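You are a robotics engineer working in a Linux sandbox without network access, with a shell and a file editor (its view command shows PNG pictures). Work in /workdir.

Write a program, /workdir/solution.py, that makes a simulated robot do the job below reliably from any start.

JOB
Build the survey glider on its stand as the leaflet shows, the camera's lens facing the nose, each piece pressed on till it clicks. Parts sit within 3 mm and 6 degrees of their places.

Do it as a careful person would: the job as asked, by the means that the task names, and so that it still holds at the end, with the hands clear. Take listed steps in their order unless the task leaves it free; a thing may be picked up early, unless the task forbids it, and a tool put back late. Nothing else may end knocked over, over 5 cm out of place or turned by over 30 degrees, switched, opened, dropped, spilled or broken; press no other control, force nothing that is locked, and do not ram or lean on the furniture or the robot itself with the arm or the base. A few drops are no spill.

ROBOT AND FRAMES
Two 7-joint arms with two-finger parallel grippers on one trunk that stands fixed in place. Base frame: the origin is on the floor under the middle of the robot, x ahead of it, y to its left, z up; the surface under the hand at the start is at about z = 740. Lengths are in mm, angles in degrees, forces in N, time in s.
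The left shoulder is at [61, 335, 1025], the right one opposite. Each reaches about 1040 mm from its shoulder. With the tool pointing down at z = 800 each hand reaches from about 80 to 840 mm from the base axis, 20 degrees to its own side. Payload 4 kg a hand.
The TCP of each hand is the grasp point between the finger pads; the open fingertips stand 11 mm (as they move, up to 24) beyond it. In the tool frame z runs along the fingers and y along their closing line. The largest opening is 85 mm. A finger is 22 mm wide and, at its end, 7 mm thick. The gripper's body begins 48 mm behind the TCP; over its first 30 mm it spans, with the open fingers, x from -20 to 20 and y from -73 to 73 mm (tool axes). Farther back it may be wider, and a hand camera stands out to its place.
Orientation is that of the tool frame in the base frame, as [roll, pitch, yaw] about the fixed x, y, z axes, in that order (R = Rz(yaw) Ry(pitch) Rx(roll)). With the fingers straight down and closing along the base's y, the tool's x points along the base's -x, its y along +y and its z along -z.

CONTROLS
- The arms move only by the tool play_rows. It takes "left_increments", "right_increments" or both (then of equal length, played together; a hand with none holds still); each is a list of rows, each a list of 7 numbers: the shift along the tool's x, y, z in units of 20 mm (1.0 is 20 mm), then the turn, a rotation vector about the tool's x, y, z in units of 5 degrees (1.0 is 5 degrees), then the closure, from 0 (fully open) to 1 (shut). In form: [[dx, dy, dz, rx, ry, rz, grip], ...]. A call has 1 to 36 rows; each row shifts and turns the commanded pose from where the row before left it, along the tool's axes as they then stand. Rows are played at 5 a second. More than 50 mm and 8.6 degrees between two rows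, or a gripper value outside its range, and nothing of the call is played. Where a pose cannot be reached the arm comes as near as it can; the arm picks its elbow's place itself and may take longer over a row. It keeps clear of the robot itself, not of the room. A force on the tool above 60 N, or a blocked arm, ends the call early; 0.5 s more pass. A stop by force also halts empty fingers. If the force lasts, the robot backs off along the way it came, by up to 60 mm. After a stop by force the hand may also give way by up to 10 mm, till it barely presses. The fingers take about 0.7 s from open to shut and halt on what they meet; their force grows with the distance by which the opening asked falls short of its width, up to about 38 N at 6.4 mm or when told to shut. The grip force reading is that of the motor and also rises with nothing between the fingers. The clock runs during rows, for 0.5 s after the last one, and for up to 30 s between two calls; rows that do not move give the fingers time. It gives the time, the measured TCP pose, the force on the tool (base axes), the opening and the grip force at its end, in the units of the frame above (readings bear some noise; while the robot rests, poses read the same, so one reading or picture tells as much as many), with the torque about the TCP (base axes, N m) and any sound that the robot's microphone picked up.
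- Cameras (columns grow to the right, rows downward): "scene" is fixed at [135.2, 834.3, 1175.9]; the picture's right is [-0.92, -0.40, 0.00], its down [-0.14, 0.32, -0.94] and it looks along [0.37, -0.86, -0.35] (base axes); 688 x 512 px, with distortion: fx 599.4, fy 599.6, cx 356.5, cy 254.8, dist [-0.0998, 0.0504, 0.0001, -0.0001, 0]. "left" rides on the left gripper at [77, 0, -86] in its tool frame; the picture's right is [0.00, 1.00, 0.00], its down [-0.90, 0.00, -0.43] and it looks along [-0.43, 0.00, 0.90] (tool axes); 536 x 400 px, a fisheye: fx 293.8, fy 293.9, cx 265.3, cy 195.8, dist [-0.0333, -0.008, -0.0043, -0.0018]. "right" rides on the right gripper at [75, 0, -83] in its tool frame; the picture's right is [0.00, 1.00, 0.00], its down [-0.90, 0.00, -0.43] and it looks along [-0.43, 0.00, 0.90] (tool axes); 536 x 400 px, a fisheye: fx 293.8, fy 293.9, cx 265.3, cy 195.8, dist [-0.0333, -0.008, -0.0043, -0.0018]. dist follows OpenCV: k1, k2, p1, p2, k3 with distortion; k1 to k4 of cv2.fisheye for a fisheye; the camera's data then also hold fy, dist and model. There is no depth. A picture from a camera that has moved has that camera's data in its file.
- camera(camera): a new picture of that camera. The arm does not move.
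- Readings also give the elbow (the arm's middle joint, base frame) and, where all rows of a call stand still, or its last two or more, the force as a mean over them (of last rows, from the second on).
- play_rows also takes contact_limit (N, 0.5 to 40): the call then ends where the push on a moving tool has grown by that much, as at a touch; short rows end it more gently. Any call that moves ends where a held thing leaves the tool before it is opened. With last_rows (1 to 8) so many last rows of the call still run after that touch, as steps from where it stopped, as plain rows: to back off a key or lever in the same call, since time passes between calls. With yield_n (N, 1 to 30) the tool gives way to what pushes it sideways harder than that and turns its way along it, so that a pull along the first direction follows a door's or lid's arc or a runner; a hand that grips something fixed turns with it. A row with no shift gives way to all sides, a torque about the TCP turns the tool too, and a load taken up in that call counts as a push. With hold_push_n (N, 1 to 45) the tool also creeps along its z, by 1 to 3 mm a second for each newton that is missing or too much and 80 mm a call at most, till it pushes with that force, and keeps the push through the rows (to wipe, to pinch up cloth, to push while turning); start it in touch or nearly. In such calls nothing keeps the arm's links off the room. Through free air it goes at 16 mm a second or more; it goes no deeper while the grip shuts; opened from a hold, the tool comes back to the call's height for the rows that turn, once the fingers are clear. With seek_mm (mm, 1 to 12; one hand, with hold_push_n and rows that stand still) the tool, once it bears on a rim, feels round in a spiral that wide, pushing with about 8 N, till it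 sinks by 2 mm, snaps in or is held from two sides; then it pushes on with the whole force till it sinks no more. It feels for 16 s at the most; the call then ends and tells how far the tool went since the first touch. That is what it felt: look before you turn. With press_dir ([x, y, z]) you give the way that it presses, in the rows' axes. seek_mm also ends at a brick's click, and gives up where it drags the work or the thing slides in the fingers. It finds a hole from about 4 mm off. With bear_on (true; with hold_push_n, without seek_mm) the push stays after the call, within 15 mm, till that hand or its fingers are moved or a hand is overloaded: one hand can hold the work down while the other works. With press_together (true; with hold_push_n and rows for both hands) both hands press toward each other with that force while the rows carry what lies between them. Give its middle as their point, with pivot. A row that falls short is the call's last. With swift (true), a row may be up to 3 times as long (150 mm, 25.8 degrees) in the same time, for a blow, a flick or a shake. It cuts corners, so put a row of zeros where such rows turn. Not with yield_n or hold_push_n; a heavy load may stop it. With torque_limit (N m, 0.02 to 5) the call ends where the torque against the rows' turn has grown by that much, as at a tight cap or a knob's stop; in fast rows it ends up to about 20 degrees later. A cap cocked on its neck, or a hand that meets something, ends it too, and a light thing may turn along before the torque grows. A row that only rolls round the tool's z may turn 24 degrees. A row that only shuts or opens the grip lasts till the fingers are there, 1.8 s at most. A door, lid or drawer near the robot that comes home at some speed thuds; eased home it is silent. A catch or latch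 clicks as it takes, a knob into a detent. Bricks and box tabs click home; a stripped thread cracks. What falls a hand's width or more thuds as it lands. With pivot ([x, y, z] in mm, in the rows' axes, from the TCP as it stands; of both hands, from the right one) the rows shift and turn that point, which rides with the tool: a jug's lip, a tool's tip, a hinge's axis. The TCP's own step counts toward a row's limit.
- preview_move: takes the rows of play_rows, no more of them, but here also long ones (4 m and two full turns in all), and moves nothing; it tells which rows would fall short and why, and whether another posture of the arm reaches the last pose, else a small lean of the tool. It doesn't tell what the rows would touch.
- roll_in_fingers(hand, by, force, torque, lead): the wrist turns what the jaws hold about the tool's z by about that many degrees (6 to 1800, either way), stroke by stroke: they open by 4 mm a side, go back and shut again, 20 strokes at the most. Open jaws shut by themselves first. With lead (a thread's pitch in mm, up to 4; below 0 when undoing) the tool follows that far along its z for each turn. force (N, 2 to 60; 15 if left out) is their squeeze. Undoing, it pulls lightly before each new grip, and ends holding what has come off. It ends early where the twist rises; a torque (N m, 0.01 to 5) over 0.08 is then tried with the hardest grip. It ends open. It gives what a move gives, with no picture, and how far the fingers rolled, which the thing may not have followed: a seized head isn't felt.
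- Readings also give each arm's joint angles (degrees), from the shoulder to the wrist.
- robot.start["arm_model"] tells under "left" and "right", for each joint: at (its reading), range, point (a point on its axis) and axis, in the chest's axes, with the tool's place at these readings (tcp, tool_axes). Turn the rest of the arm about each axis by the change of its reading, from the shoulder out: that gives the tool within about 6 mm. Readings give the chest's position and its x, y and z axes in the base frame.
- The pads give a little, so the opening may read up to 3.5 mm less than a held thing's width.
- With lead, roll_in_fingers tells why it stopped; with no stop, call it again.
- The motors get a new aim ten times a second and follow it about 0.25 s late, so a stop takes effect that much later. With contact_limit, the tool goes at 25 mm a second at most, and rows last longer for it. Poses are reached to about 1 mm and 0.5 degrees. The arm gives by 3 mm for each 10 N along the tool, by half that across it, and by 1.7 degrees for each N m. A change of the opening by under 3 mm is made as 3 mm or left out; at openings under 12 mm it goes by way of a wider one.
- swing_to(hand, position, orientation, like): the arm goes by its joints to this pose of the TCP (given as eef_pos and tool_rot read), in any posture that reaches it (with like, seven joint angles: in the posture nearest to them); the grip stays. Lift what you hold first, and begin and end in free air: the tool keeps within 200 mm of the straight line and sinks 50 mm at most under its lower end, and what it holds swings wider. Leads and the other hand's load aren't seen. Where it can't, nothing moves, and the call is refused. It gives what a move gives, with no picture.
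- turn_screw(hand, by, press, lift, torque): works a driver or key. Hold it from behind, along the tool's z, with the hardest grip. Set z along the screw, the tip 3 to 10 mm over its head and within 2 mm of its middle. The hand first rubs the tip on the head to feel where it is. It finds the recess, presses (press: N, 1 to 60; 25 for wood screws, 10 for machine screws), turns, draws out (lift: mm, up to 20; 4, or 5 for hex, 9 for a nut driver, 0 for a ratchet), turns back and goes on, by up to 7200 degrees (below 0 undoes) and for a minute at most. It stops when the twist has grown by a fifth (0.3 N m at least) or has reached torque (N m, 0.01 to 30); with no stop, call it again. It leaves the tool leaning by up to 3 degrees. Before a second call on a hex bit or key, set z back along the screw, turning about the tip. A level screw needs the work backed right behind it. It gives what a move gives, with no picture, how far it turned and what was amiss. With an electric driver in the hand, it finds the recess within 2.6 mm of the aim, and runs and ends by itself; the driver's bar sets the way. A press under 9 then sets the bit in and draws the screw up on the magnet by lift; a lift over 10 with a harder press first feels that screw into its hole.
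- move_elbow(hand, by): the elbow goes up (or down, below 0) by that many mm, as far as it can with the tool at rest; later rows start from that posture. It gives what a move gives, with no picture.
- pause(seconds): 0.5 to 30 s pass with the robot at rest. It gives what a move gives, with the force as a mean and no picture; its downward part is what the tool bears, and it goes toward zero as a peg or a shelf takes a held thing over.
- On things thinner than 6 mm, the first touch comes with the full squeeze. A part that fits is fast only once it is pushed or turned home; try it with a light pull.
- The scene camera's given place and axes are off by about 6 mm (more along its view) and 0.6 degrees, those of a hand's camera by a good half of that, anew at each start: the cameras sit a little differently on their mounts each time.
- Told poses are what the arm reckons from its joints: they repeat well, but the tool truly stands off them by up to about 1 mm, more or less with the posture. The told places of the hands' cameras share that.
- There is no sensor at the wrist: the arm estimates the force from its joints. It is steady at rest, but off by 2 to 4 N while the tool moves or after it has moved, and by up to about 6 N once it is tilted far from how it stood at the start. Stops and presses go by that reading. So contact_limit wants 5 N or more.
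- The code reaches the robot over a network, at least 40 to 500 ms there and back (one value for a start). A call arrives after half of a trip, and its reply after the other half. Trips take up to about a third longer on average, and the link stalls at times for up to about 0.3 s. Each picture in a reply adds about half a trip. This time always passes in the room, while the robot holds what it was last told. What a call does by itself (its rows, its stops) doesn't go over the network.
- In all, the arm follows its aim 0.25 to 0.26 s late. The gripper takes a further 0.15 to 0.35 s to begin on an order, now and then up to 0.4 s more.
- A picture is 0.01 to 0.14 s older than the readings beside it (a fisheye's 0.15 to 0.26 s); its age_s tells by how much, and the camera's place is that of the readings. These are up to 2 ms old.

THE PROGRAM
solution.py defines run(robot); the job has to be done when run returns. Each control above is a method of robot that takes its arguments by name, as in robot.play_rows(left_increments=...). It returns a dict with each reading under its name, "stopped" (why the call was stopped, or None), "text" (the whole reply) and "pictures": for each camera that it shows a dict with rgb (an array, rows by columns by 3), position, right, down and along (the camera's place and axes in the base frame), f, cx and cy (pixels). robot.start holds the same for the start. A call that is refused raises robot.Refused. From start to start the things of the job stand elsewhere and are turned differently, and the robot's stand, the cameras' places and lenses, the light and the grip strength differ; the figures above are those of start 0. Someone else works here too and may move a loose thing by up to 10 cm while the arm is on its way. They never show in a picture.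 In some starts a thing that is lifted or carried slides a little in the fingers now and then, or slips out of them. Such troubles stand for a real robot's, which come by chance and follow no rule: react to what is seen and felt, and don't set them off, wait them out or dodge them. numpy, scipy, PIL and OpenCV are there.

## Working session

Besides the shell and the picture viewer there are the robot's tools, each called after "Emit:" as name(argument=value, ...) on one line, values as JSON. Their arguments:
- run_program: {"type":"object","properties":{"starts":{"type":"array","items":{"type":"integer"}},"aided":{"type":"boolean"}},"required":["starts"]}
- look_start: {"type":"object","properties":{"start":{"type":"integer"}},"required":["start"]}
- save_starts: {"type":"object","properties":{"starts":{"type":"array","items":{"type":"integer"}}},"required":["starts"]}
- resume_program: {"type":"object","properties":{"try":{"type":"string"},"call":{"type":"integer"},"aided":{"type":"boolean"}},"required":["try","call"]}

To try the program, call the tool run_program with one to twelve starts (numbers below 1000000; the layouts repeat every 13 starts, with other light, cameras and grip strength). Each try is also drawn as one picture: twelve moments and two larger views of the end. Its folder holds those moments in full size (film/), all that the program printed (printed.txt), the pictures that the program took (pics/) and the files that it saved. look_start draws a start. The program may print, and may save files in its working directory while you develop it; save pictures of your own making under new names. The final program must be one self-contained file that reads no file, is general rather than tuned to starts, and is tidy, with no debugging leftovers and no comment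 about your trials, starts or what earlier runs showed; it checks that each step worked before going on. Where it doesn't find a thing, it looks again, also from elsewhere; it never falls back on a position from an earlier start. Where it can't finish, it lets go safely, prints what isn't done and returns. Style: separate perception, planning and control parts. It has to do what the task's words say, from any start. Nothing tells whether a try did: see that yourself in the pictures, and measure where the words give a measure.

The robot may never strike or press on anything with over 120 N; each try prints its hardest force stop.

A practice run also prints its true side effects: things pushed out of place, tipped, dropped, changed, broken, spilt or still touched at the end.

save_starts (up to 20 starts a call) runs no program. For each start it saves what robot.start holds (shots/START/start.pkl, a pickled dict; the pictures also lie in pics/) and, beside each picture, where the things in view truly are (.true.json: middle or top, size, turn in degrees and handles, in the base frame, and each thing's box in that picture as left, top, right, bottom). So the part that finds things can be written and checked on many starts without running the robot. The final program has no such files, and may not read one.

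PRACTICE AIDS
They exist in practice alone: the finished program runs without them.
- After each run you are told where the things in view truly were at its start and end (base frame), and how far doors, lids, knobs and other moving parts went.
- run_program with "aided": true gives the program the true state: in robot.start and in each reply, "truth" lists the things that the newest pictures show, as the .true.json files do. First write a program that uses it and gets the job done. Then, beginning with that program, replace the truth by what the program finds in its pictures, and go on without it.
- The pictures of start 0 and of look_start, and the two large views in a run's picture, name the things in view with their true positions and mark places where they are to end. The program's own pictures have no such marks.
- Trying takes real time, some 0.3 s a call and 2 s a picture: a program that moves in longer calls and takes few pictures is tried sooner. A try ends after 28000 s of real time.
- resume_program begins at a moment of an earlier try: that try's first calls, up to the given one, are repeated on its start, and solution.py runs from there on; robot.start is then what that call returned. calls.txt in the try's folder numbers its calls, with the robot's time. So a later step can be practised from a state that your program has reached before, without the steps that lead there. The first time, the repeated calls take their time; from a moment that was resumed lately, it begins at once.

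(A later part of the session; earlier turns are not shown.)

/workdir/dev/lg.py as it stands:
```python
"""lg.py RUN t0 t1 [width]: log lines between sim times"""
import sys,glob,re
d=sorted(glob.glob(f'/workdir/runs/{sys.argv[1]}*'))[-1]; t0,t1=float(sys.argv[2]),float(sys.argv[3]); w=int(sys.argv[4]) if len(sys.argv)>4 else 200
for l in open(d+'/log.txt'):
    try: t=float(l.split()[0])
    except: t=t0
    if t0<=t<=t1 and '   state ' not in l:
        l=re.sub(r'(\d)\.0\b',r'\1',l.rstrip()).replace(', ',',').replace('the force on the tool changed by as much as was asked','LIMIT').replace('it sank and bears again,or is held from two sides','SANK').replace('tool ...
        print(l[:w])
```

View /workdir/runs/023_start7/film.png

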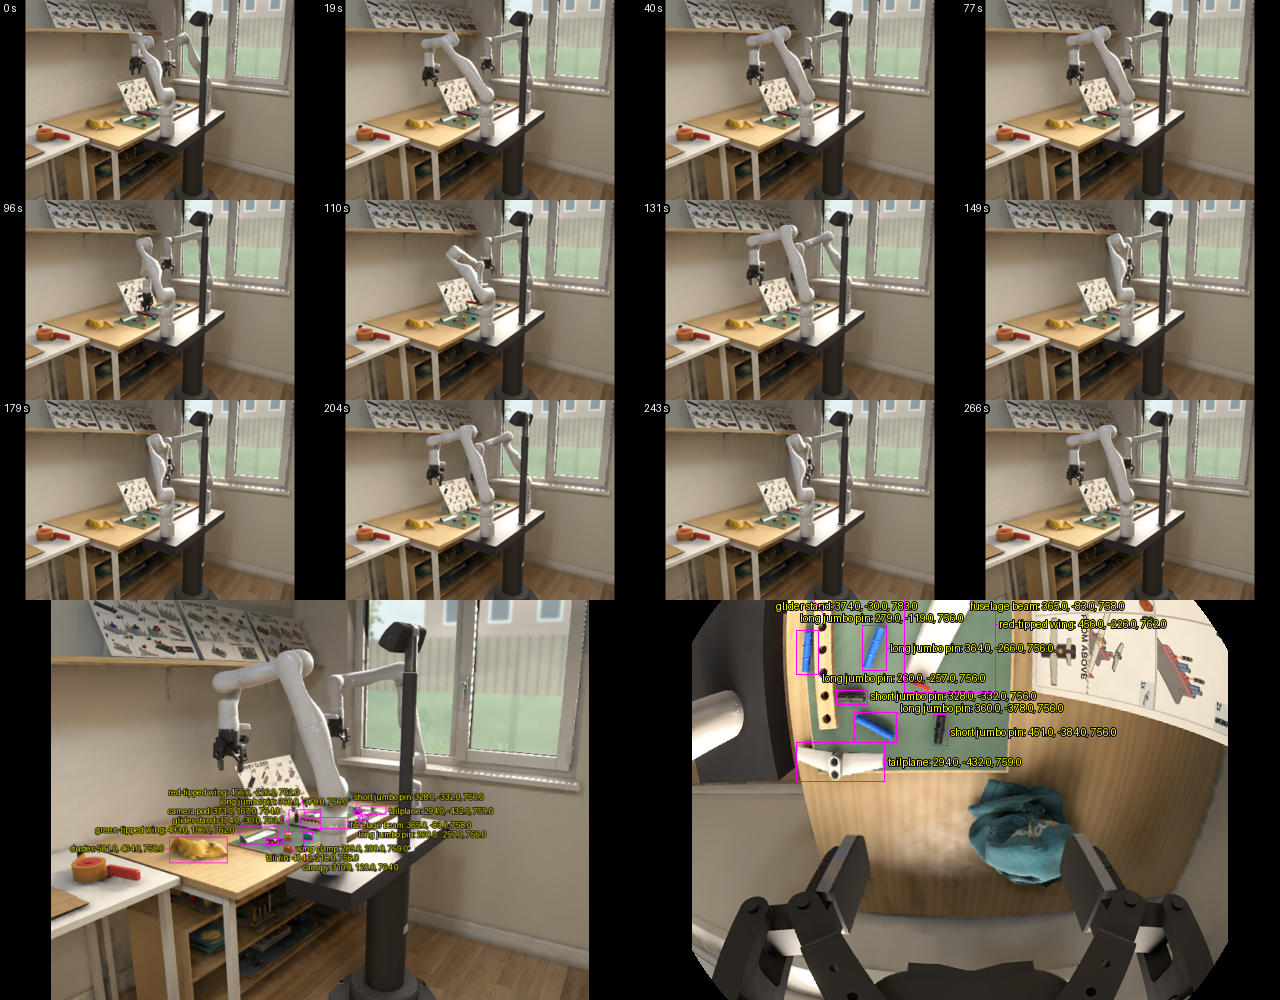

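```bash
cd /workdir && python3 dev/lg.py 023_start4 311 480 220
```

```text
 311.3 held#12 rl [0.63,0.74] n11 [0.3,-0.1,0] [2,-0.7,0.2]
 311.3 seat right [508,39.6,798.3]
 339.9 watch left [500.6,106.2,913.3] eye [0,167,67] setbacks 1
 339.9 held#14 rl [0.64,0.56] n11 [0.8,-0.1,0.4] [-3.6,1.2,-0.1] G0.85 d[-0.3,-0.6,0.7] @[-1,1.6,34.5] tilt4.1 yaw180
 343.1 held#16 rl [0.65,0.59] n11 [0.2,0.3,-0.4] [-4.8,0.1,0] G0.85 d[0.1,0.1,0.5] @[-0.5,2.6,26.9] tilt4.9 yaw179.9
 352.4 PRESS 35 3 moved [ -1.1 -0.2 -10.6] F [0.4,-0.5,-0.2] w 18.4 ['the right went: [-1.6,-0.6,-5]'] SANK
 353.4 held#18 rl [0.36,0.57] n11 [0.5,0,-0.7] [-3.3,-1.9,0] G0.78 d[-0.3,-0.1,0.1] @[-0.8,1.7,12] tilt5.7 yaw179.6
 361.2 PRESS None None moved [ 0.4 -0.8 -1.2] F [-4.7,-0.3,-1.9] w 19.3 LIMIT
 361.2 held#20 rl [0.32,0.59] n11 [-0,0.1,-0.6] [-3.3,-3.3,-0.7] G0.75 d[1.5,-1.9,0.5] @[-0.7,3,12] tilt5.3 yaw-179.9
 365 move right [506.7,40.1,841.2] off [2.9 0.7] dj 11 [29,62,-40,54,39,87,118]
 369.4 PRESS None None moved [ 2.2 -1. -6.3] F [-2.7,2.2,0.5] w 19.3 LIMIT
 369.4 held#22 rl [0.65,0.42] n11 [2,-0.2,-5] [1,-2.6,-0.6] G0.70 d[1.1,-1.8,1.5] @[-1.3,4.3,11] tilt2.7 yaw-179.8
 374.6 move right [509.6,50,871.4] off [2.3 1.3] dj 10 [32,63,-38,46,38,95,120]
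 374.6 seated#24 0.6 0.71 [0.9,-0.7,10.7] [-0.6,-3.6,0.2]
 380.6 closed right 18.4 for 18.6
 384.4 PRESS None None moved [ 0. -0.1 -0.1] F [-1,-0.1,-0.2] w 18.4 LIMIT
 387.8 seated#26 0.63 0.81 [0.7,-1.4,10.3] [4.3,-3.8,0.1]
 393.1 closed right 18.4 for 18.6
 396.7 PRESS None None moved [ 0.1 0.1 -0.2] F [-1.1,-0.7,-0.7] w 18.4 LIMIT
 400.1 seated#28 0.63 0.81 [0.8,-2.2,10.2] [4.8,-3.8,0.5]
 405.5 closed right 18.7 for 18.6
 409.2 PRESS None None moved [ 0.1 -0.2 -0.3] F [-0.5,-1.5,0.4] w 18.7 LIMIT
 412.6 seated#30 0.62 0.81 [1,-2.2,10.2] [4,-3.9,0.7]
 418 closed right 18.7 for 18.6
 419.6 move right [508,37.2,847.7] off [8.9 0.2] dj 14 [19,60,-44,61,31,78,126] stopped in row 4 (right hand): LIMIT
 419.6 held#32 rl [0.69,0.59] n11 [0.1,0.1,0] [-6.9,-3.9,-2.2] G0.80 d[-1.5,0.8,0.2] @[-0.6,3.7,10.4] tilt8.3 yaw-179.1
 426.6 PRESS None None moved [ 0.2 0.2 -0.1] F [-4.2,-0.9,-2.3] w 18.4 LIMIT
 429.8 move right [514.1,37,868.3] off [2.3 0.5] dj 15 [19,59,-45,57,30,82,127]
 429.8 seated#34 0.63 0.82 [1,-2.9,10.2] [5.2,-3.9,0.9]
 452.2 watch left [449.4,184.9,894] eye [0,232,93] setbacks 1
 452.2 seated#36 0.63 0.68 [0.6,-2.9,9.7] [4.5,-3.8,0.9]
 458.7 closed right 18.7 for 18.6
 462.2 PRESS None None moved [ 0.1 0.2 -0.2] F [-3.5,-2.7,-0.4] w 18.7 LIMIT
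 465.8 seated#38 0.63 0.69 [0.3,-2.9,9.7] [3.8,-3.9,1]
 471.2 closed right 18.7 for 18.6
 474.7 PRESS None None moved [ 0.1 0.1 -0.2] F [-1,-1.2,-1.4] w 18.7 LIMIT
 478.4 seated#40 0.62 0.69 [0.9,-3.1,9.7] [4,-4,1.1]
```

```bash
cd /workdir && grep -n "DROP short" runs/023_start0/log.txt runs/023_start3/log.txt; python3 dev/lg.py 023_start0 0 2000 200 | awk '/DROP short/{f=1} f' | head -120
```

```text
runs/023_start0/log.txt:140: 489.4   DROP short pin in hole 1 [90.1, 9.3, 80.1]
runs/023_start3/log.txt:153: 593.2   DROP short pin in hole 1 [59.8, 31.0, 40.5]
 489.4 DROP short pin in hole 1 [90.1,9.3,80.1]
 493.2 EXC seat Slip('dropped on purpose')
 499.8 swing left True
 505.9 search ['short pin']
 516.5 not found short pin
 524 not found short pin
 532.1 found short pin [624.6,-352,749.4] [0. 0.82 0.58]
 532.1 take right short pin [624.6,-352,749.4] (0,0,24)Y lean20 c2.4 open28
 547.9 not found short pin
 547.9 track#89 short pin 0.25/0.25 d[1,-0.4,0.1] a7
 547.9 EXC take Mishap('the short pin is no longer where it was seen')
 550.8 search ['short pin']
 555 not found short pin
 558.6 not found short pin
 563.7 found short pin [417.7,-14.5,745.3] [0. 0.63 0.78]
 563.7 take left short pin [417.7,-14.5,745.3] (0,-4.5,5)X lean20 c4.1 open28
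 574.6 not found short pin
 574.6 track#90 short pin 0.42/0.42 d[-0.8,4.7,3.4] a15 | short pin 0.35/0.35 d[0.1,0.3,0.3] a0
 574.6 EXC take Mishap('the short pin is no longer where it was seen')
 578.9 search ['short pin']
 589.6 not found short pin
 596.6 not found short pin
 600.5 not found short pin
 621.9 not found short pin
 645.8 not found short pin
 668.6 found short pin [417.1,-14.5,746.6] [0. 0.62 0.79]
 668.6 take left short pin [417.1,-14.5,746.6] (0,-4.5,5)X lean20 c4.2 open28
 680.1 not found short pin
 680.1 track#91 short pin 0.30/0.30 d[1.9,6.4,0.1] a10 | short pin 0.35/0.35 d[-2.1,-1,0.8] a5 | short pin 0.36/0.36 d[-2.1,-1,0.8] a5 | short pin 0.35/0.35 d[0.1,0.1,0.6] a0
 680.1 EXC take Mishap('the short pin is no longer where it was seen')
 684.6 search ['short pin']
 695.4 not found short pin
 702.1 not found short pin
 706.1 not found short pin
 733.4 not found short pin
 762.4 not found short pin
 786.1 not found short pin
 820 found short pin [722.6,-411.2,748.2] [-0. 1. -0.01]
 820 take right short pin [406.9,-145.4,755.7] (0,-4.5,5)X lean0 c2.4 open28
 854.8 track#92 short pin 0.91/0.91 d[0.5,1.4,-0] a1
 856.6 track#94 short pin 0.87/0.86 d[0.3,0,0.6] a2
 860.7 closed right 11.8 for 11.8
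 862.1 held#95 r [0.71] n1 [-0.5,0.2,-0.9] [-0.2,-2.1,-0.4]
 862.1 hand_over [450.7,-120,865.7] (0,0,24)Y lean0 c0.2
 868 elbow {'hand': 'right','by': 58.68261850166323} [-35.7,54.5,-33.3,115.1,-50,41.7,-33.3]
 873.5 held#97 lr [0.81,1] n1 [0.4,-0.1,-0.5] [-0,-1.2,-0.5]
 875.3 held#99 lr [0.76,1] n1 [-0,-0,0] [0,0.1,0]
 879.8 closed left 11.8 for 11.8
 882.8 held#101 lr [0.55,0.9] n11 [1,0.1,-0.2] [-0.4,-1.2,0.3]
 882.8 seat left [427.1,39.7,838.3]
 891.7 elbow {'hand': 'right','by': 42.65711439053371} [-7.6,66.2,-28.9,66.1,-28.4,83.3,26]
 893.3 watch right [510.9,-51.3,878.4] eye [201,-116,94] setbacks 0
 893.3 held#103 lr [0.49,0.51] n11 [-0.1,-0.1,-0.4] [1,0.6,0.2] G0.75 d[0.2,0.1,0] @[81.2,0.6,78] tilt178.8 yaw89.7
 895.6 held#105 lr [0.42,0.49] n11 [0.2,-0,-0.2] [-0.1,-0,-0] G0.75 d[-0.1,0,-0.1] @[80.1,0.6,68.8] tilt179.7 yaw89.7
 901.8 PRESS 35 3 moved [ 0.7 -1.4 -26.5] F [1.8,-0.7,2.7] w 11.8 ['the left went: [0,-0.1,-14.5]','heard: snap'] SANK
 905.8 seated#107 0.45 0.76 [0.4,-0,3.8] [-0.1,0,0.1]
 905.8 == short pin in hole 6 cpu 302 mem 1101
 905.8 take right short pin [722.6,-411.2,748.2] (0,-4.5,5)X lean0 c2.9 open28
 913.7 not found short pin
 913.7 track#108 short pin 0.13/0.13 d[8.7,0.9,0.2] a9 | short pin 0.44/0.44 d[1.2,0.1,1.6] a0 | short pin 0.44/0.44 d[1.2,0.2,1.6] a0 | short pin 0.44/0.44 d[1.2,0.2,1.6] a0
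 913.7 EXC take Mishap('the short pin is no longer where it was seen')
 919.2 search ['short pin']
 923.3 not found short pin
 926.4 not found short pin
 931 found short pin [418.7,-13.6,750.1] [0. 0.6 0.8]
 931 take left short pin [418.7,-13.6,750.1] (0,-4.5,5)X lean20 c4.2 open28
 941 track#109 short pin 0.42/0.42 d[-1.9,3.8,-1.4] a17
 943.1 not found short pin
 943.1 track#111 short pin 0.41/0.51 d[0.7,-1.2,-0.2] a9 | short pin 0.42/0.42 d[0.5,-0.3,0.5] a0
 943.1 EXC take Mishap('the short pin is no longer where it was seen')
 948.6 search ['short pin']
 959.1 not found short pin
 966.2 not found short pin
 970.3 found short pin [618.3,-329.4,767.4] [-0. 0.83 -0.56]
 970.3 take right short pin [618.3,-329.4,767.4] (0,-4.5,5)X lean-10 c3.4 open28
 981.2 not found short pin
 981.2 track#112 short pin 0.07/0.07 d[1.2,-4.4,-5.6] a8 | short pin 0.40/0.40 d[0.3,0.1,0.1] a0 | short pin 0.40/0.40 d[0.1,0.1,0.1] a1 | short pin 0.40/0.40 d[-0.2,-0.2,-0.1] a3
 981.2 EXC take Mishap('the short pin is no longer where it was seen')
 985.5 search ['short pin']
 989.6 not found short pin
 992.8 not found short pin
 997.2 found short pin [419.2,-14.4,750.1] [0. 0.63 0.78]
 997.2 take left short pin [419.2,-14.4,750.1] (0,-4.5,5)X lean20 c4.1 open28
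1009.7 not found short pin
1009.7 track#113 short pin 0.33/0.33 d[-1.6,3.4,-0.3] a10 | short pin 0.64/0.64 d[1.8,0.7,-1.3] a5 | short pin 0.65/0.65 d[1.9,0.7,-1.4] a5 | short pin 0.36/0.36 d[0.1,-0.1,0.2] a0
1009.7 EXC take Mishap('the short pin is no longer where it was seen')
1014 search ['short pin']
1024.5 not found short pin
1031.1 not found short pin
1033.7 not found short pin
1053.8 not found short pin
1075.7 not found short pin
1093.4 not found short pin
1120.6 found short pin [598.2,-428.9,744.2] [0. 0.82 0.57]
1120.6 take right short pin [598.2,-428.9,744.2] (0,0,24)Y lean20 c2 open28
1149.2 not found short pin
1149.2 track#114 short pin 0.42/0.42 d[-1.8,-6.3,-5.8] a4
1149.2 EXC take Mishap('the short pin is no longer where it was seen')
1152.1 search ['short pin']
1156.2 not found short pin
1158.8 not found short pin
1162.3 not found short pin
1198 not found short pin
1230.1 not found short pin
1260 not found short pin
1278.3 not found short pin
1312.2 not found short pin
1317.9 not found short pin
1343.7 not found short pin
1380.9 not found short pin
1418.7 not found short pin
1455.6 not found short pin
1493.6 not found short pin
1530.3 not found short pin
1552.1 not found short pin
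1574.2 found short pin [707.5,-402.7,779.3] [-0. 0.75 -0.66]
1574.2 take right short pin [707.5,-402.7,779.3] (0,0,24)Y lean20 c2.4 open28
1610 track#115 short pin 0.59/0.59 d[-5,-0.1,-0.1] a2
1611.9 not found short pin
1611.9 track#117 short pin 0.38/0.20 d[-1.1,1,1.1] a3 | short pin 0.38/0.38 d[-10.2,-1.8,-2.2] a9 | short pin 0.37/0.37 d[0.7,1,-0.6] a3 | short pin 0.38/0.38 d[11.1,3.4,-4.4] a2
```

```bash
cd /workdir && cat dev/ov.py; python3 dev/ov.py 023_start4 5-24
```

```text
import sys,glob,cv2,numpy as np
from tools import grid
d=sorted(glob.glob(f'/workdir/runs/{sys.argv[1]}*'))[-1]; ns=[]
for a in sys.argv[2:]:
    a=a.split('-'); ns+=range(int(a[0]),int(a[-1])+1)
grid([cv2.imread(f) for n in ns for f in glob.glob(f'{d}/ov_{n:04d}.jpg')],'/workdir/v/a.png',min(5,len(ns)))
```

View /workdir/v/a.png

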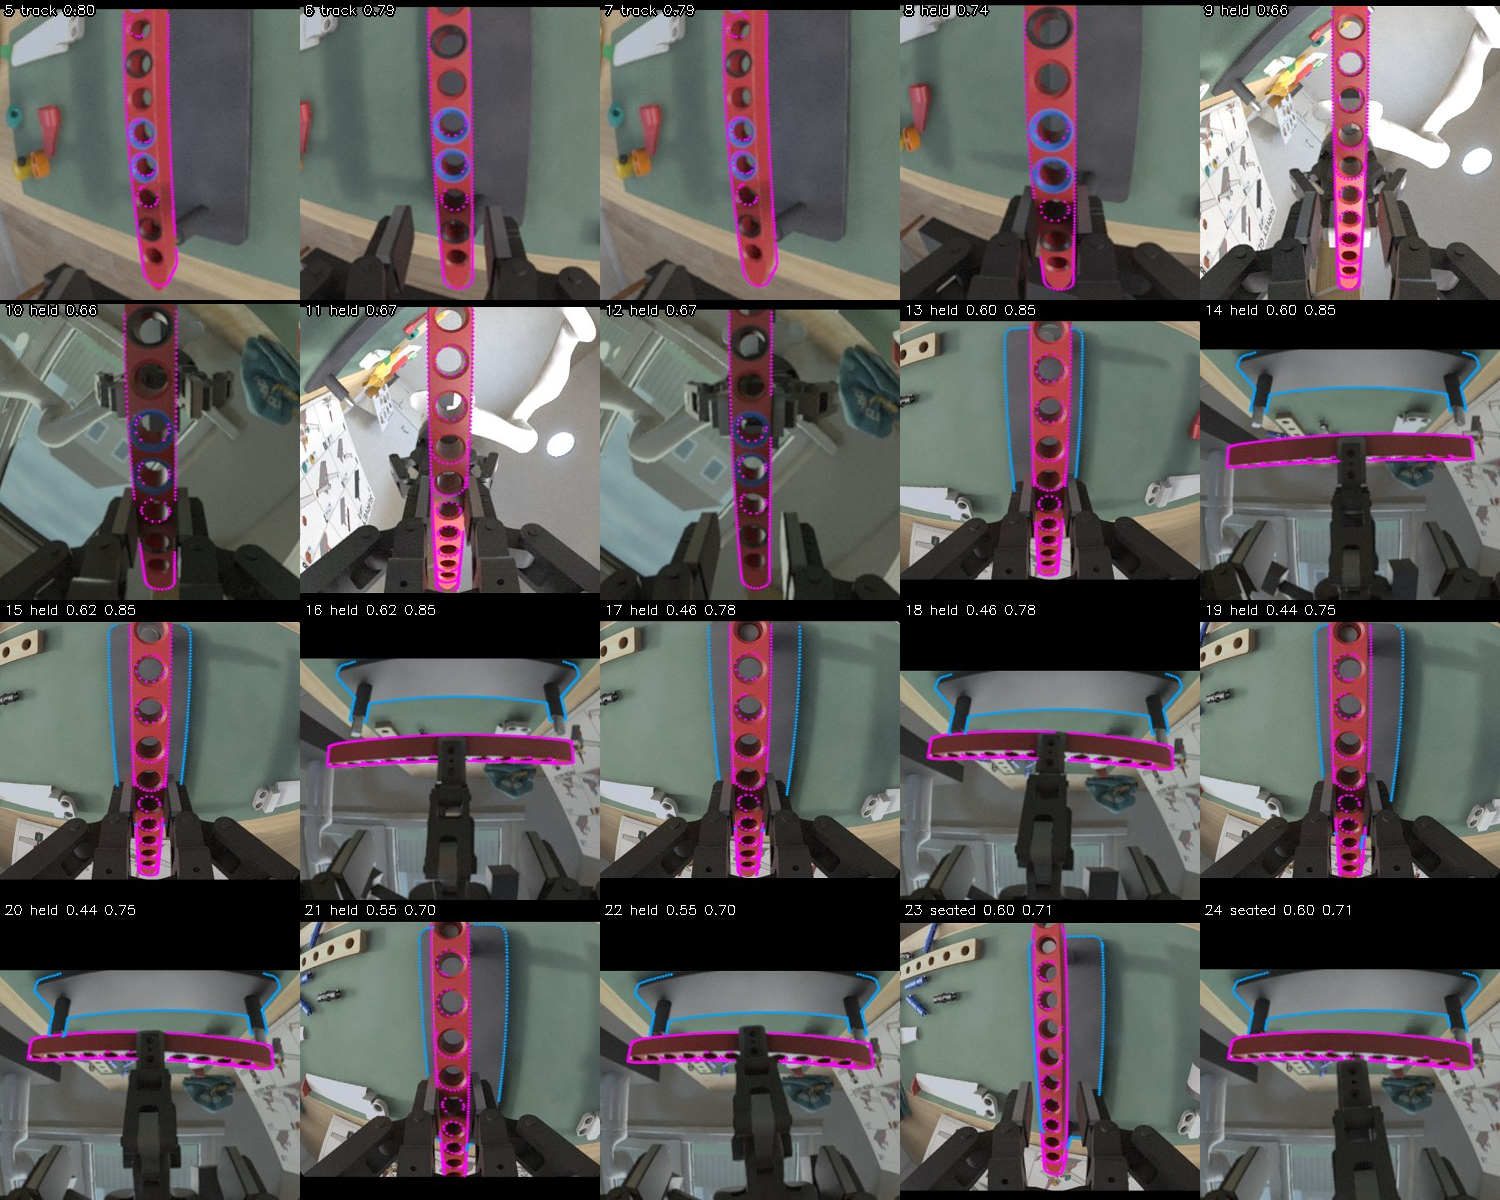

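```bash
cd /workdir && python3 dev/ov.py 023_start0 89-91 108-117; cat dev/find1.py dev/views.py
```

```text
"""find1.py RUN mishapN t0 t1: identify offline in the search views"""
import sys
from views import *
R=RunData(sys.argv[1]); st=pickle.load(open(R.d+f'/mishap_{sys.argv[2]}.pkl','rb')); b=builder(st); sc=b.scene
sc.hold=None
ns=[n for n in sorted(R.pics) if float(sys.argv[3])<R.times.get(n,1e9)<float(sys.argv[4])]; V=[R.view(n) for n in ns]; print(len(V),'views; missing',[p.kind.name for p in sc.missing()])
kinds=[p.kind for p in sc.missing()]; ims=[]
for i in range(2,min(len(V),int(os.environ.get('N',5)))+1):
    t=time.time(); r=discover(kinds,V[max(0,i-5):i],sc.things(),sc.board)
    print(i,[(k.name,round(q.support,2),round(q.seen),apply(q.place,k.shape.centre).round(1).tolist(),q.place[2,:3].round(2).tolist()) for k,q in r],f'{time.time()-t:.1f}s')
for k,q in r: ims+=[draw([t],300,30) for t in q.traces]
if ims and not os.environ.get('RAW'): grid(ims,'/workdir/v/a.png',4)
else: grid([np.clip(v.rgb,0,255).astype(np.uint8)[:,:,::-1] for v in V[:6]],'/workdir/v/a.png',3)
from replay import *
from PIL import Image
class RunData:
    def __init__(s,run):
        s.d=run_dir(run); s.st=pickle.load(open(sorted(glob.glob(s.d+'/state_*.pkl'))[0],'rb'))
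        s.reads=[r for n,k,r in records(s.d+'/calls.pkl')]; s.times={int(l.split()[0]):float(l.split()[1]) for l in open(s.d+'/calls.txt') if l.split()[0].isdigit()}
        s.pics={int(os.path.basename(f).split('_')[0]):f[:-5] for f in glob.glob(s.d+'/pics/*.json') if not os.path.basename(f).startswith('000')}
        cams=[int(l.split()[0]) for l in open(s.d+'/calls.txt') if 'camera' in l and l.split()[0].isdigit()]; s.pics=dict(zip(cams,[s.pics[n] for n in sorted(s.pics)]))
    def view(s,n):
        f=s.pics[n]; h=f.split('_')[-1]; p=json.load(open(f+'.json')); p['rgb']=np.array(Image.open(f+'.png').convert('RGB'))
        r=[r for r in s.reads if r['t']<=s.times[n]][-1]; b=builder({**s.st,'reading':r}); v=b.eyes.view(h,p); v.n=n; v.hand=h; return v
    def after(s,t,count=1):
        """views taken just after the reading at time t"""
        return [s.view(n) for n in sorted(s.pics) if s.times[n]>=t-.05][:count] if 0 else [s.view(n) for n in [n for n in sorted(s.pics) if s.times[n]>=t-.05][:count]]
    def state(s,t):
        best=None
        for f in sorted(glob.glob(s.d+'/state_*.pkl')+glob.glob(s.d+'/mishap_*.pkl')):
            st=pickle.load(open(f,'rb'))
            if st['reading']['t']<=t and (best is None or st['reading']['t']>=best['reading']['t']): best=st
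        return best
```

View /workdir/v/a.png

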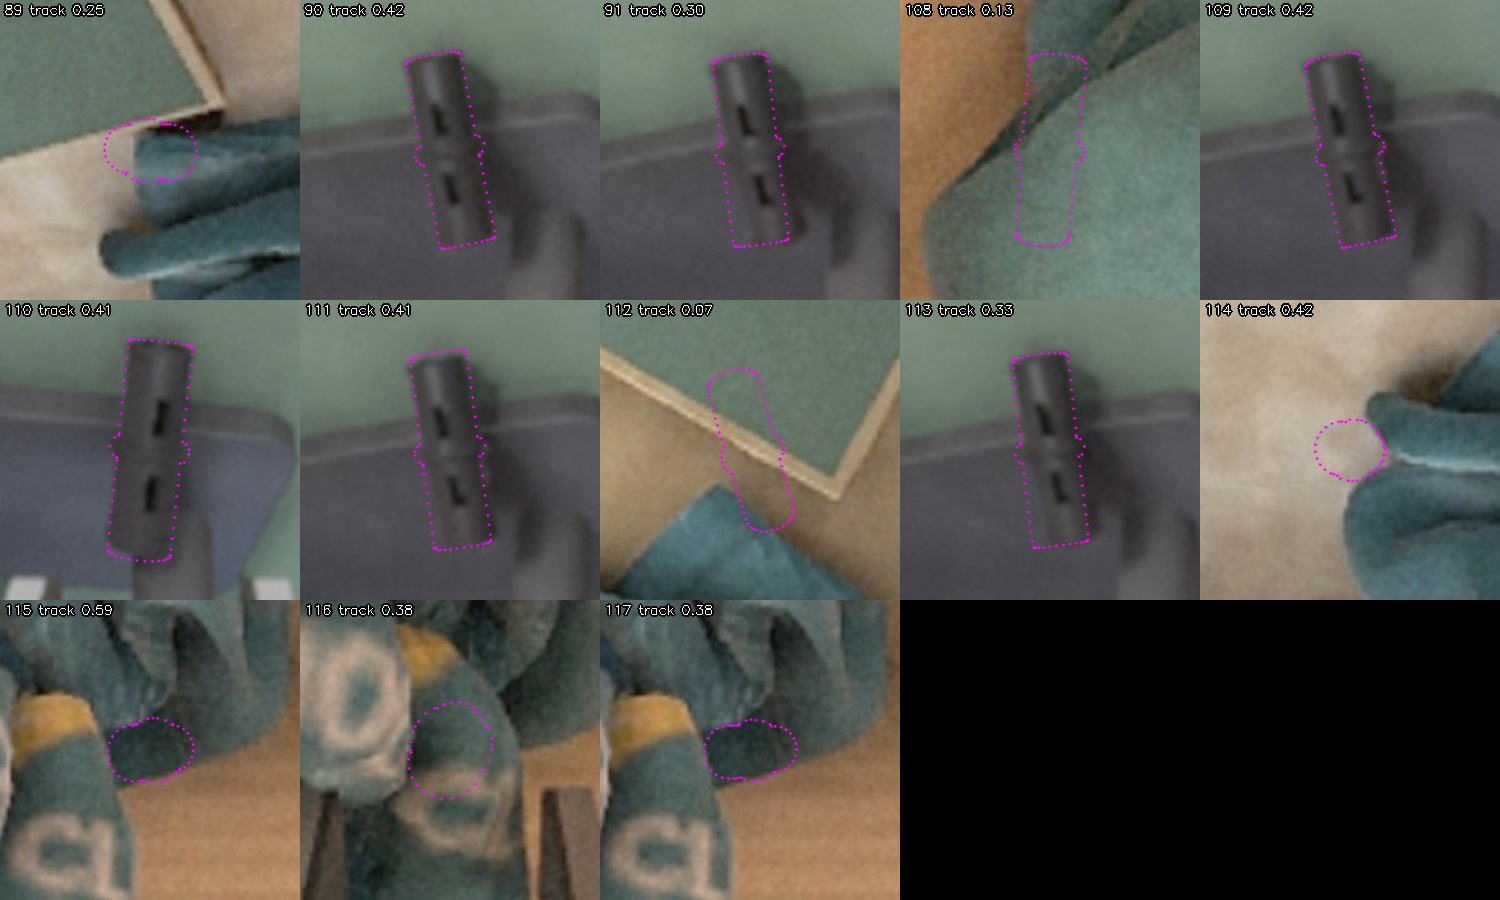

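```bash
cd /workdir && python3 dev/lg.py 023_start3 0 3000 170 | grep -v "not found\|held#\|elbow\|closed\|watch\| seat \|seated" | awk '/DROP short/{f=1} f' | cut -c1-170 | head -150
```

```text
 593.2 DROP short pin in hole 1 [59.8,31,40.5]
 605.1 swing left True
 607.7 search ['short pin']
 699.5 found short pin [621.2,-552.8,748.7] [-0. 1. -0.01]
 699.5 take right short pin [621.2,-552.8,748.7] (0,-4.5,5)X lean0 c2.5 open28
 734.4 track#97 short pin 0.02/0.02 d[2.1,-1.4,-0.1] a0 | short pin 0.49/0.49 d[-0.2,8.8,0.4] a2
 734.4 EXC take Mishap('the short pin is no longer where it was seen')
 739.6 search ['short pin']
 752.1 found short pin [394.7,-39.9,754.3] [0.07 0.03 1. ]
 752.1 take right short pin [394.7,-39.9,754.3] (4,0,24)Y lean10 c1 open28
 759.2 track#98 short pin 0.74/1.00 d[0.7,-0,0.2] a1 | short pin 0.75/1.00 d[0.1,0.1,0.4] a0 | short pin 0.75/1.00 d[0.1,0.1,0.4] a0 | short pin 0.75/1.00 d[0.1,0.1,0.4] 
 759.2 EXC take Mishap('the short pin is no longer where it was seen')
 764.1 search ['short pin']
 924.1 found short pin [667.8,-457.3,755.9] [-0. 0.94 -0.34]
 924.1 take right short pin [356.6,-183.2,755.7] (0,-4.5,1)X lean0 c3.3 open28
 959.4 track#99 short pin 0.86/0.86 d[-0,-0.3,-1] a3
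 962 track#101 short pin 0.86/0.87 d[0.1,0.1,0] a2
 968.4 hand_over [399,-169.7,865.6] (0,0,24)Y lean0 c0.4
1004.1 PRESS 35 3 moved [ 0.6 1.4 -32.3] F [0.3,1,1.9] w 11.6 ['the left went: [0.1,1.2,-26.3]','heard: snap'] SANK
1008.1 == short pin in hole 6 cpu 359 mem 1583
1008.1 take right short pin [667.8,-457.3,755.9] (0,-4.5,5)X lean10 c3.6 open28
1017.7 track#113 short pin 0.16/0.16 d[10.2,-11.4,-3.9] a3 | short pin 0.49/0.49 d[10.5,-6.5,-0.2] a13 | short pin 0.37/0.37 d[-0.3,1.6,-0.6] a0 | short pin 0.41/0.41 d[0
1017.7 EXC take Mishap('the short pin is no longer where it was seen')
1023.3 search ['short pin']
1034.8 found short pin [394.6,-40.3,753.9] [0.07 0.04 1. ]
1034.8 take right short pin [394.6,-40.3,753.9] (4,0,24)Y lean10 c1 open28
1043.2 track#114 short pin 0.72/1.00 d[0.6,-0,0.7] a1 | short pin 0.49/0.49 d[-0.1,-0.2,0.1] a1 | short pin 0.50/0.50 d[-0.1,-0.2,0.1] a1 | short pin 0.71/1.00 d[0.1,0.2,
1043.2 EXC take Mishap('the short pin is no longer where it was seen')
1047.9 search ['short pin']
1101.8 found short pin [561.9,-390,756.9] [-0. 0.98 -0.21]
1101.8 take right short pin [561.9,-390,756.9] (0,-4.5,5)X lean0 c3.2 open28
1118.4 track#115 short pin 0.14/0.14 d[1.7,-8.3,-0.3] a11 | short pin 0.43/0.43 d[-6.9,-1.1,-0.2] a1 | short pin 0.44/0.44 d[-7.2,-1.2,-0.2] a1
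1118.4 EXC take Mishap('the short pin is no longer where it was seen')
1123.4 search ['short pin']
1134.4 found short pin [397.6,-38.7,793] [-0.07 0.04 -1. ]
1134.4 take right short pin [397.6,-38.7,793] (4,0,24)Y lean10 c1 open28
1140.2 found short pin [397.3,-37.8,758.5] [0.04 0.01 1. ]
1140.2 track#116 short pin 0.71/1.00 d[0.6,0,0.5] a1 | short pin 0.47/0.47 d[0,-0.2,0.1] a1 | short pin 0.47/0.47 d[-0,-0.2,0.1] a1 | short pin 0.71/1.00 d[0.1,0.2,0.4] a
1142.8 track#118 short pin 0.80/0.76 d[-0.3,-0.8,-0.4] a6
1174.7 PRESS 35 3 moved [ -0.7 0.6 -24.6] F [-0.6,0.2,1] w 11.6 ['the right went: [-1,0.3,-19.1]','heard: snap'] SANK
1178.8 == green-tipped wing cpu 416 mem 1583
1178.8 take left camera pod [471.9,176.7,748] (0,0,5)Y lean0 c0.2 open42 ASIDE
1193.8 track#126 camera pod 0.94/0.94 d[0.1,0.2,-0.6] a1 | green-tipped wing 0.88/0.88 d[0.4,0.2,0.1] a1
1196.7 track#128 camera pod 0.95/0.97 d[0.1,0.2,0.1] a2 | green-tipped wing 0.86/0.84 d[0.9,0.3,-1.5] a1
1203.9 put_down
1210.2 move left [475.6,213.1,775.8] off [1.1 0.2] dj 1 [-8,46,-36,106,38,42,100] stopped in row 6 (left hand): LIMIT
1213.7 take left green-tipped wing [543.2,153.4,748.3] (0,-5,4)X lean0 c0.2 open55
1217.2 track#130 green-tipped wing 0.87/0.87 d[0.1,-0.3,-0.7] a0 | fin 0.95/0.95 d[-0.7,-0,-1.2] a5 | camera pod 0.97/0.97 d[-0.9,-0.8,-0.6] a1
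1219.6 track#132 green-tipped wing 0.85/0.83 d[0.1,0.8,-1.3] a0 | fin 0.87/1.00 d[-0.4,2,-1.5] a1 | camera pod 0.95/1.00 d[-0,-0,-0] a1
1233.8 DROP green-tipped wing [37.6,21.4,81.8]
1241.5 search ['green-tipped wing']
1274.8 found green-tipped wing [404.4,-33.3,869.4] [-0.4 0.61 0.68]
1274.8 take right green-tipped wing [404.4,-33.3,869.4] (0,-5,4)X lean20 c9.5 open55
1309.6 track#134 green-tipped wing 0.85/0.85 d[0.4,-1,-0.3] a3
1311.8 track#136 green-tipped wing 0.78/0.81 d[-0.2,1.4,1] a1
1353.3 PRESS 35 3 moved [ 0.5 -0.3 -44.1] F [-1,0.2,9.5] w 38.4 ['the right went: [0.1,0.2,-0.1]']
1357.2 move right [426.1,-11.1,851.4] off [2.5 1.2] dj 5 [4,37,-39,110,19,26,39]
1360.5 PRESS None None moved [ 0.2 0.4 -3.9] F [1.2,-0.3,2.5] w 38.4 ['heard: snap'] LIMIT
1364.2 == red-tipped wing cpu 460 mem 1583
1364.2 take right red-tipped wing [550.3,-118.2,748.3] (0,5,11.5)X lean0 c0.2 open55
1371.5 track#146 red-tipped wing 0.83/0.83 d[-1.6,-4.1,-2.7] a1 | tailplane 0.75/0.75 d[-1.4,-4.1,0.3] a1
1373.7 track#148 red-tipped wing 0.70/0.69 d[0.4,3.3,0] a1 | tailplane 0.75/1.00 d[-1.4,-4.1,0.3] a1
1387.5 DROP red-tipped wing [0.9,-1,69.6]
1395 search ['red-tipped wing']
1573.3 found red-tipped wing [446.9,-11.1,845.2] [-0.04 -0.52 0.85]
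1573.3 take right red-tipped wing [446.9,-11.1,845.2] (-2.5,75,0)X lean-20 c11 open66
1608.6 track#150 red-tipped wing 0.90/0.90 d[1.3,3.3,1.2] a3 | tailplane 0.59/0.59 d[-2.3,-8.2,-1.3] a9
1611 track#152 red-tipped wing 0.86/0.86 d[0.4,-0.2,0.4] a1 | tailplane 0.51/0.40 d[-2.4,-5.3,1.8] a12
1617.6 put_down
1624.8 move right [438.5,-153.5,771.7] off [2.2 0.4] dj 15 [25,44,-20,109,49,47,39] stopped in row 6 (right hand): LIMIT
1628.1 take right red-tipped wing [403.3,-96.4,748.3] (0,5,11.5)X lean0 c0.2 open55
1630.2 track#154 red-tipped wing 0.84/0.84 d[0.6,-2,-2.2] a1 | tailplane 0.72/0.72 d[-0.4,-12.8,-4.2] a1
1632.5 track#156 red-tipped wing 0.71/0.68 d[-1.5,2.9,-0.1] a1 | tailplane 0.57/0.36 d[-1,-8,-0.8] a1
1663.7 PRESS 35 3 moved [ -0.7 0.1 -34.6] F [0.1,-0.1,1.9] w 38.4 ['the right went: [-0.5,-0.1,-1.6]','heard: snap'] SANK
1668.1 == wing clamp cpu 759 mem 1583
1668.1 take left wing clamp [371.8,345.6,748.7] (0,0,4)Y lean0 c0.2 open35
1675.8 track#164 wing clamp 0.95/0.95 d[-1,-0.2,-2.4] a2 | fin 0.98/0.98 d[0.7,-1.7,0] a1
1678.5 track#166 wing clamp 0.77/0.67 d[-0.1,0.8,-1.8] a3 | fin 0.95/0.97 d[-0.2,0.2,0.1] a3
1693.9 DROP wing clamp [19.3,-31.7,81.4]
1701.8 search ['wing clamp']
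1712.9 found wing clamp [491.7,96,752.8] [ 0. 1. -0.03]
1712.9 take left wing clamp [491.7,96,752.8] (0,-6,6)X lean20 c4.7 open55
1722.4 track#168 wing clamp 0.97/0.97 d[-2.2,-2.9,4.7] a1
1725 track#170 wing clamp 0.94/0.95 d[-0.5,0.1,-1.9] a2
1731.3 hand_over [469.3,151.5,901.6] (0,0,4)Y lean0 c0.9
1775.6 PRESS 35 3 moved [ -0.9 -1.4 -24.9] F [-0.5,0.6,0.5] w 18.4 ['the right went: [-1.5,-1.4,-19.1]','heard: snap'] SANK
1779.8 == tailplane cpu 767 mem 1583
1779.8 take right tailplane [456,-297.2,748.4] (0,0,9.5)Y lean0 c0.2 open35
1792.2 track#184 tailplane 0.73/0.73 d[0.5,0.2,1.2] a1
1795 track#186 tailplane 0.69/0.66 d[0.4,-0.2,0.8] a1
1811.7 DROP tailplane [-59.1,-23.8,80.2]
1822.8 swing right True
1822.8 search ['tailplane']
1836.7 move right [409.2,30.6,1008.3] off [2.9 0.2] dj 7 [19,36,-48,75,27,80,23]
1981 found tailplane [518.9,15.5,811.4] [-0.03 0.9 0.44]
1981 take left tailplane [518.9,15.5,811.4] (0,0,4)X lean-20 c8.4 open55
2016.3 track#188 tailplane 0.61/0.61 d[-1.2,-3,1.6] a5
2018.6 track#190 tailplane 0.63/0.64 d[-0.1,0.1,0.4] a1
2053 PRESS 35 3 moved [ 1. -0.7 -46.6] F [1.3,0.5,1.6] w 38.4 ['the left went: [0.5,-0.7,-3.7]','heard: snap'] SANK
2057.4 == fin cpu 999 mem 1583
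2057.4 take left fin [463,342.2,760] (0,-6.5,7)X lean0 c3.4 open55
2068.9 track#198 fin 0.97/0.97 d[0.6,1.3,0.1] a2 | canopy 0.00/1.00 d[0,0,0] a0
2071.1 track#200 fin 0.93/0.92 d[-0.1,0.2,-0.2] a2 | canopy 0.00/1.00 d[0,0,0] a0
2077.6 hand_over [463.8,255,873.5] (0,0,5)Y lean0 c1.2
2108.8 DROP fin [-69.8,-3.6,81.1]
2119.4 search ['fin']
2236.1 found fin [518.3,-8.8,835.9] [-0.64 0.02 0.77]
2236.1 take right fin [518.3,-8.8,835.9] (0,0,5)Y lean20 c11.2 open35
2267.4 track#208 fin 0.66/0.66 d[-12.5,3.9,-5.7] a9
2270.1 track#210 fin 0.57/0.38 d[0.2,-0,-0.2] a2 | fin 0.99/0.99 d[0,0,0.1] a1
2270.1 EXC take Mishap('the fin is no longer where it was seen')
2274.4 search ['fin']
2382.4 found fin [518.8,-8.4,837.1] [-0.63 0.03 0.77]
2382.4 take right fin [518.8,-8.4,837.1] (-3,0,21.5)Y lean44 c11.7 open21
2401.8 track#211 fin 0.78/0.78 d[-2.2,3.6,0.8] a9
2404.4 track#213 fin 0.66/0.77 d[0,-2.4,2.2] a10
2406.7 track#215 fin 0.82/0.84 d[-1.7,-0.8,-1.9] a3
2416.5 put_down
2434.4 take left fin [539.1,-109.2,748.3] (0,0,5)Y lean0 c0.4 open35
2441.6 track#217 fin 0.75/0.75 d[-0.9,4.7,0.2] a12
2444.1 track#219 fin 0.72/0.71 d[-0.5,-0.9,1.5] a5
2446.1 track#221 fin 0.78/0.84 d[0,-0.9,-1.3] a3
2458.1 move left [539.3,-108.3,1030] off [37.3 0. ] dj 3 [46,68,-28,2,36,117,54] ['left hand out of reach,approached as far as the arm can: row 6 (row 6: joint 4,6 at its
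2461 swing left False
2465.1 put_down
2469.4 EXC put_down Slip('the fingers are empty')
2471.9 search ['fin']
2476.4 found fin [616.2,164.2,750.9] [ 0.02 -0.99 -0.12]
2476.4 take left fin [616.2,164.2,750.9] (-12,3,34.8)Z lean10 c9.8 open85
2481.1 track#223 fin 0.82/0.82 d[1.4,-1.2,0.6] a3
2483.2 track#225 fin 0.82/0.83 d[-0.1,0.2,-1.6] a1
2489.7 put_down
2495.2 move left [563.5,192.2,773.7] off [0.6 0.1] dj 8 [-8,49,-27,96,17,34,4] stopped in row 6 (left hand): LIMIT
2498.5 take left fin [556.6,152.9,760] (0,6.5,7)X lean0 c3.2 open55
2503.4 track#227 fin 0.93/0.93 d[0.3,-0.8,-2.4] a1
2505.5 track#229 fin 0.92/0.95 d[0.1,0.6,-0.5] a2
2511.9 hand_over [454.1,250.8,873.9] (0,0,5)Y lean0 c1
2556.3 PRESS 35 3 moved [ -0.8 -0.9 -24.5] F [-4.2,-1.1,2.6] w 18.4 ['the right went: [-0.9,-0.7,-15.6]','heard: snap'] SANK
2560.9 == canopy cpu 1195 mem 1583
2560.9 take left canopy [355.3,220.9,757.8] (0,-7,7)X lean0 c2.9 open55
2576 track#241 canopy 0.93/0.93 d[0.2,-0.2,0.3] a2
2578.1 track#243 canopy 0.91/0.90 d[0.5,0.1,-1] a2
2584.9 hand_over [402.5,237.3,836] (0,0,3)Y lean0 c0.6
2590.3 note left [386,237,828.2] F [0.2,-0.7,3.1] w 0 stopped in row 19 (left hand): the held thing left the tool; the commanded pose is now the measured one
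2590.3 EXC move Slip('the piece has slipped out of the fingers')
2593.2 search ['canopy']
2598.3 found canopy [341.8,215.1,777.6] [ 0.02 -0. -1. ]
2598.3 take left canopy [341.8,215.1,777.6] (0,0,17)X lean10 c4.2 open55
2619.6 track#245 canopy 0.94/0.94 d[0.3,-0.4,-0.9] a2
2621.8 track#247 canopy 0.85/0.93 d[-0.7,0.2,-0.6] a1
```

```bash
cd /workdir/dev && cat replay.py; ls ../runs/023_start0/*.pkl; N=9 python3 find1.py 023_start0 d5 505 548;  N=5 python3 find1.py 023_start0 d5 550 566
```

```text
"""helpers to replay sights offline"""
from tools import *
S=load('a_geometry','b_models','c_vision','c2_search','c3_measure','d_arms','e_plan','f_control','g_job'); from sol import *
import glob
def run_dir(p): return sorted(glob.glob(f'/workdir/runs/{p}*'))[-1]
def records(f):
    f=open(f,'rb')
    while True:
        try: yield pickle.load(f)
        except EOFError: return
class Fake:
    def __init__(s,reading,pics): s.start=reading; s.pics=list(pics)
    def camera(s,camera):
        p=s.pics.pop(0)[camera]; return {'pictures':{camera:{**p,'rgb':cv2.imdecode(p['rgb'],1) if p['rgb'].ndim<3 else p['rgb']}}}
def builder(st,pics=()):
    b=Builder.__new__(Builder); b.rig=Rig(Fake(st['reading'],pics)); b.eyes=Eyes.__new__(Eyes); e=b.eyes; e.rig=b.rig; e.told,e.mount,e.green=st['told'],st['mount'],st['green']
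    sc=b.scene=Scene(b.rig); sc.board,sc.leaflet,sc.base=st['board'],st['leaflet'],st['base']; sc.built+=[(q.kind,q.seat) for q in STEPS[:st['done']]]; sc.to_do=STEPS[st['done']:]
    sc.loose=[Piece([k for k in KINDS if k.name==n][0],p) for n,p in st['loose']]
    if st.get('hold'): h,i,ins,gi,ps=st['hold']; sc.hold=Hold(h,sc.loose[i],ins,sc.loose[i].kind.grips[gi],ps)
    b.false_finds=[]; b.moved_aside=[]
    return b
../runs/023_start0/calls.pkl
../runs/023_start0/mishap_1.pkl
../runs/023_start0/mishap_10.pkl
../runs/023_start0/mishap_2.pkl
../runs/023_start0/mishap_3.pkl
../runs/023_start0/mishap_4.pkl
../runs/023_start0/mishap_5.pkl
../runs/023_start0/mishap_6.pkl
../runs/023_start0/mishap_7.pkl
../runs/023_start0/mishap_8.pkl
../runs/023_start0/mishap_9.pkl
../runs/023_start0/mishap_d0.pkl
../runs/023_start0/mishap_d2.pkl
../runs/023_start0/mishap_d5.pkl
../runs/023_start0/sights.pkl
../runs/023_start0/state_00.pkl
../runs/023_start0/state_01.pkl
../runs/023_start0/state_02.pkl
../runs/023_start0/state_03.pkl
../runs/023_start0/state_04.pkl
../runs/023_start0/state_05.pkl
../runs/023_start0/state_06.pkl
4 views; missing ['short pin']
2 [] 1.1s
3 [('short pin', 0.53, 111, [629.2, -346.3, 754.3], [0.0, 1.0, 0.01])] 2.5s
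4 [('short pin', 0.65, 83, [631.9, -337.6, 760.9], [-0.56, 0.59, 0.58])] 10.4s
4 views; missing ['short pin']
2 [('short pin', 0.5, 68, [743.7, -420.8, 747.4], [-0.0, 1.0, -0.03])] 1.6s
3 [('short pin', 0.6, 85, [723.2, -428.5, 750.1], [-0.0, 1.0, -0.01])] 3.6s
4 [('short pin', 0.67, 155, [419.8, -2.2, 760.7], [-0.62, -0.11, 0.78])] 3.1s
```

```bash
cd /workdir && python3 dev/lg.py 023_start3 2404 2472 260; python3 dev/lg.py 023_start3 2621 2700 200 | head -30;  python3 dev/ov.py 023_start3 98 114 116-118 208-222
```

```text
2404.4 track#213 fin 0.66/0.77 d[0,-2.4,2.2] a10
2406.7 track#215 fin 0.82/0.84 d[-1.7,-0.8,-1.9] a3
2414.5 closed right 6 for 5.4
2416.5 held#216 r [0.71] n2 [2.8,-0.5,6.9] [-0.4,2,-1.3]
2416.5 put_down
2424 elbow {'hand': 'right','by': 75.71386839493425} [-30.4,53.7,-33.9,97.2,-22.2,42.7,113.5]
2434.4 take left fin [539.1,-109.2,748.3] (0,0,5)Y lean0 c0.4 open35
2441.6 track#217 fin 0.75/0.75 d[-0.9,4.7,0.2] a12
2444.1 track#219 fin 0.72/0.71 d[-0.5,-0.9,1.5] a5
2446.1 track#221 fin 0.78/0.84 d[0,-0.9,-1.3] a3
2452.8 closed left 18.8 for 18.6
2454.5 held#222 l [0.63] n2 [-2.2,-0.1,4] [-0.3,0.1,0.5]
2454.5 seat left [526.1,-10.5,836.8]
2458.1 move left [539.3,-108.3,1030] off [37.3 0. ] dj 3 [46,68,-28,2,36,117,54] ['left hand out of reach,approached as far as the arm can: row 6 (row 6: joint 4,6 at its end (1 is at the shoulder); short by 37 mm and 0 degrees)']
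2461 swing left False
2461 EXC seat Mishap("the left hand can't get home")
2465.1 put_down
2469.4 EXC put_down Slip('the fingers are empty')
2471.9 search ['fin']
2621.8 track#247 canopy 0.85/0.93 d[-0.7,0.2,-0.6] a1
2626.4 closed left 38.8 for 39.2
2628.2 held#248 l [0.88] n1 [-1.2,0.1,0.2] [0.5,0.6,1]
2628.2 hand_over [469.3,174.1,953.6] (0,0,3)Y lean0 c1.5
2644.2 held#250 rl [0.64,0.63] n11 [0.5,0,-0.4] [0.9,0.2,0.1]
2650.1 closed right 22.8 for 23.2
2653.6 held#252 rl [0.69,0.72] n11 [-1,-0.1,0.9] [-1,-0.1,-1.3]
2653.6 seat right [378.6,-7.9,819.2]
2661.5 DROP canopy [82.4,-2.5,61.7]
2663.4 note right [377.8,-5.6,888.7] F [-0.2,1.3,0.8] w 38.8 ['heard: thud,thud']
2665.8 note right [377.8,-5.6,888.7] F [0,1.1,0.8] w 38.8 ['heard: thud,thud']
2665.8 EXC seat Slip('dropped on purpose')
2676.3 search ['canopy']
2687.5 not found canopy
2694.4 not found canopy
```

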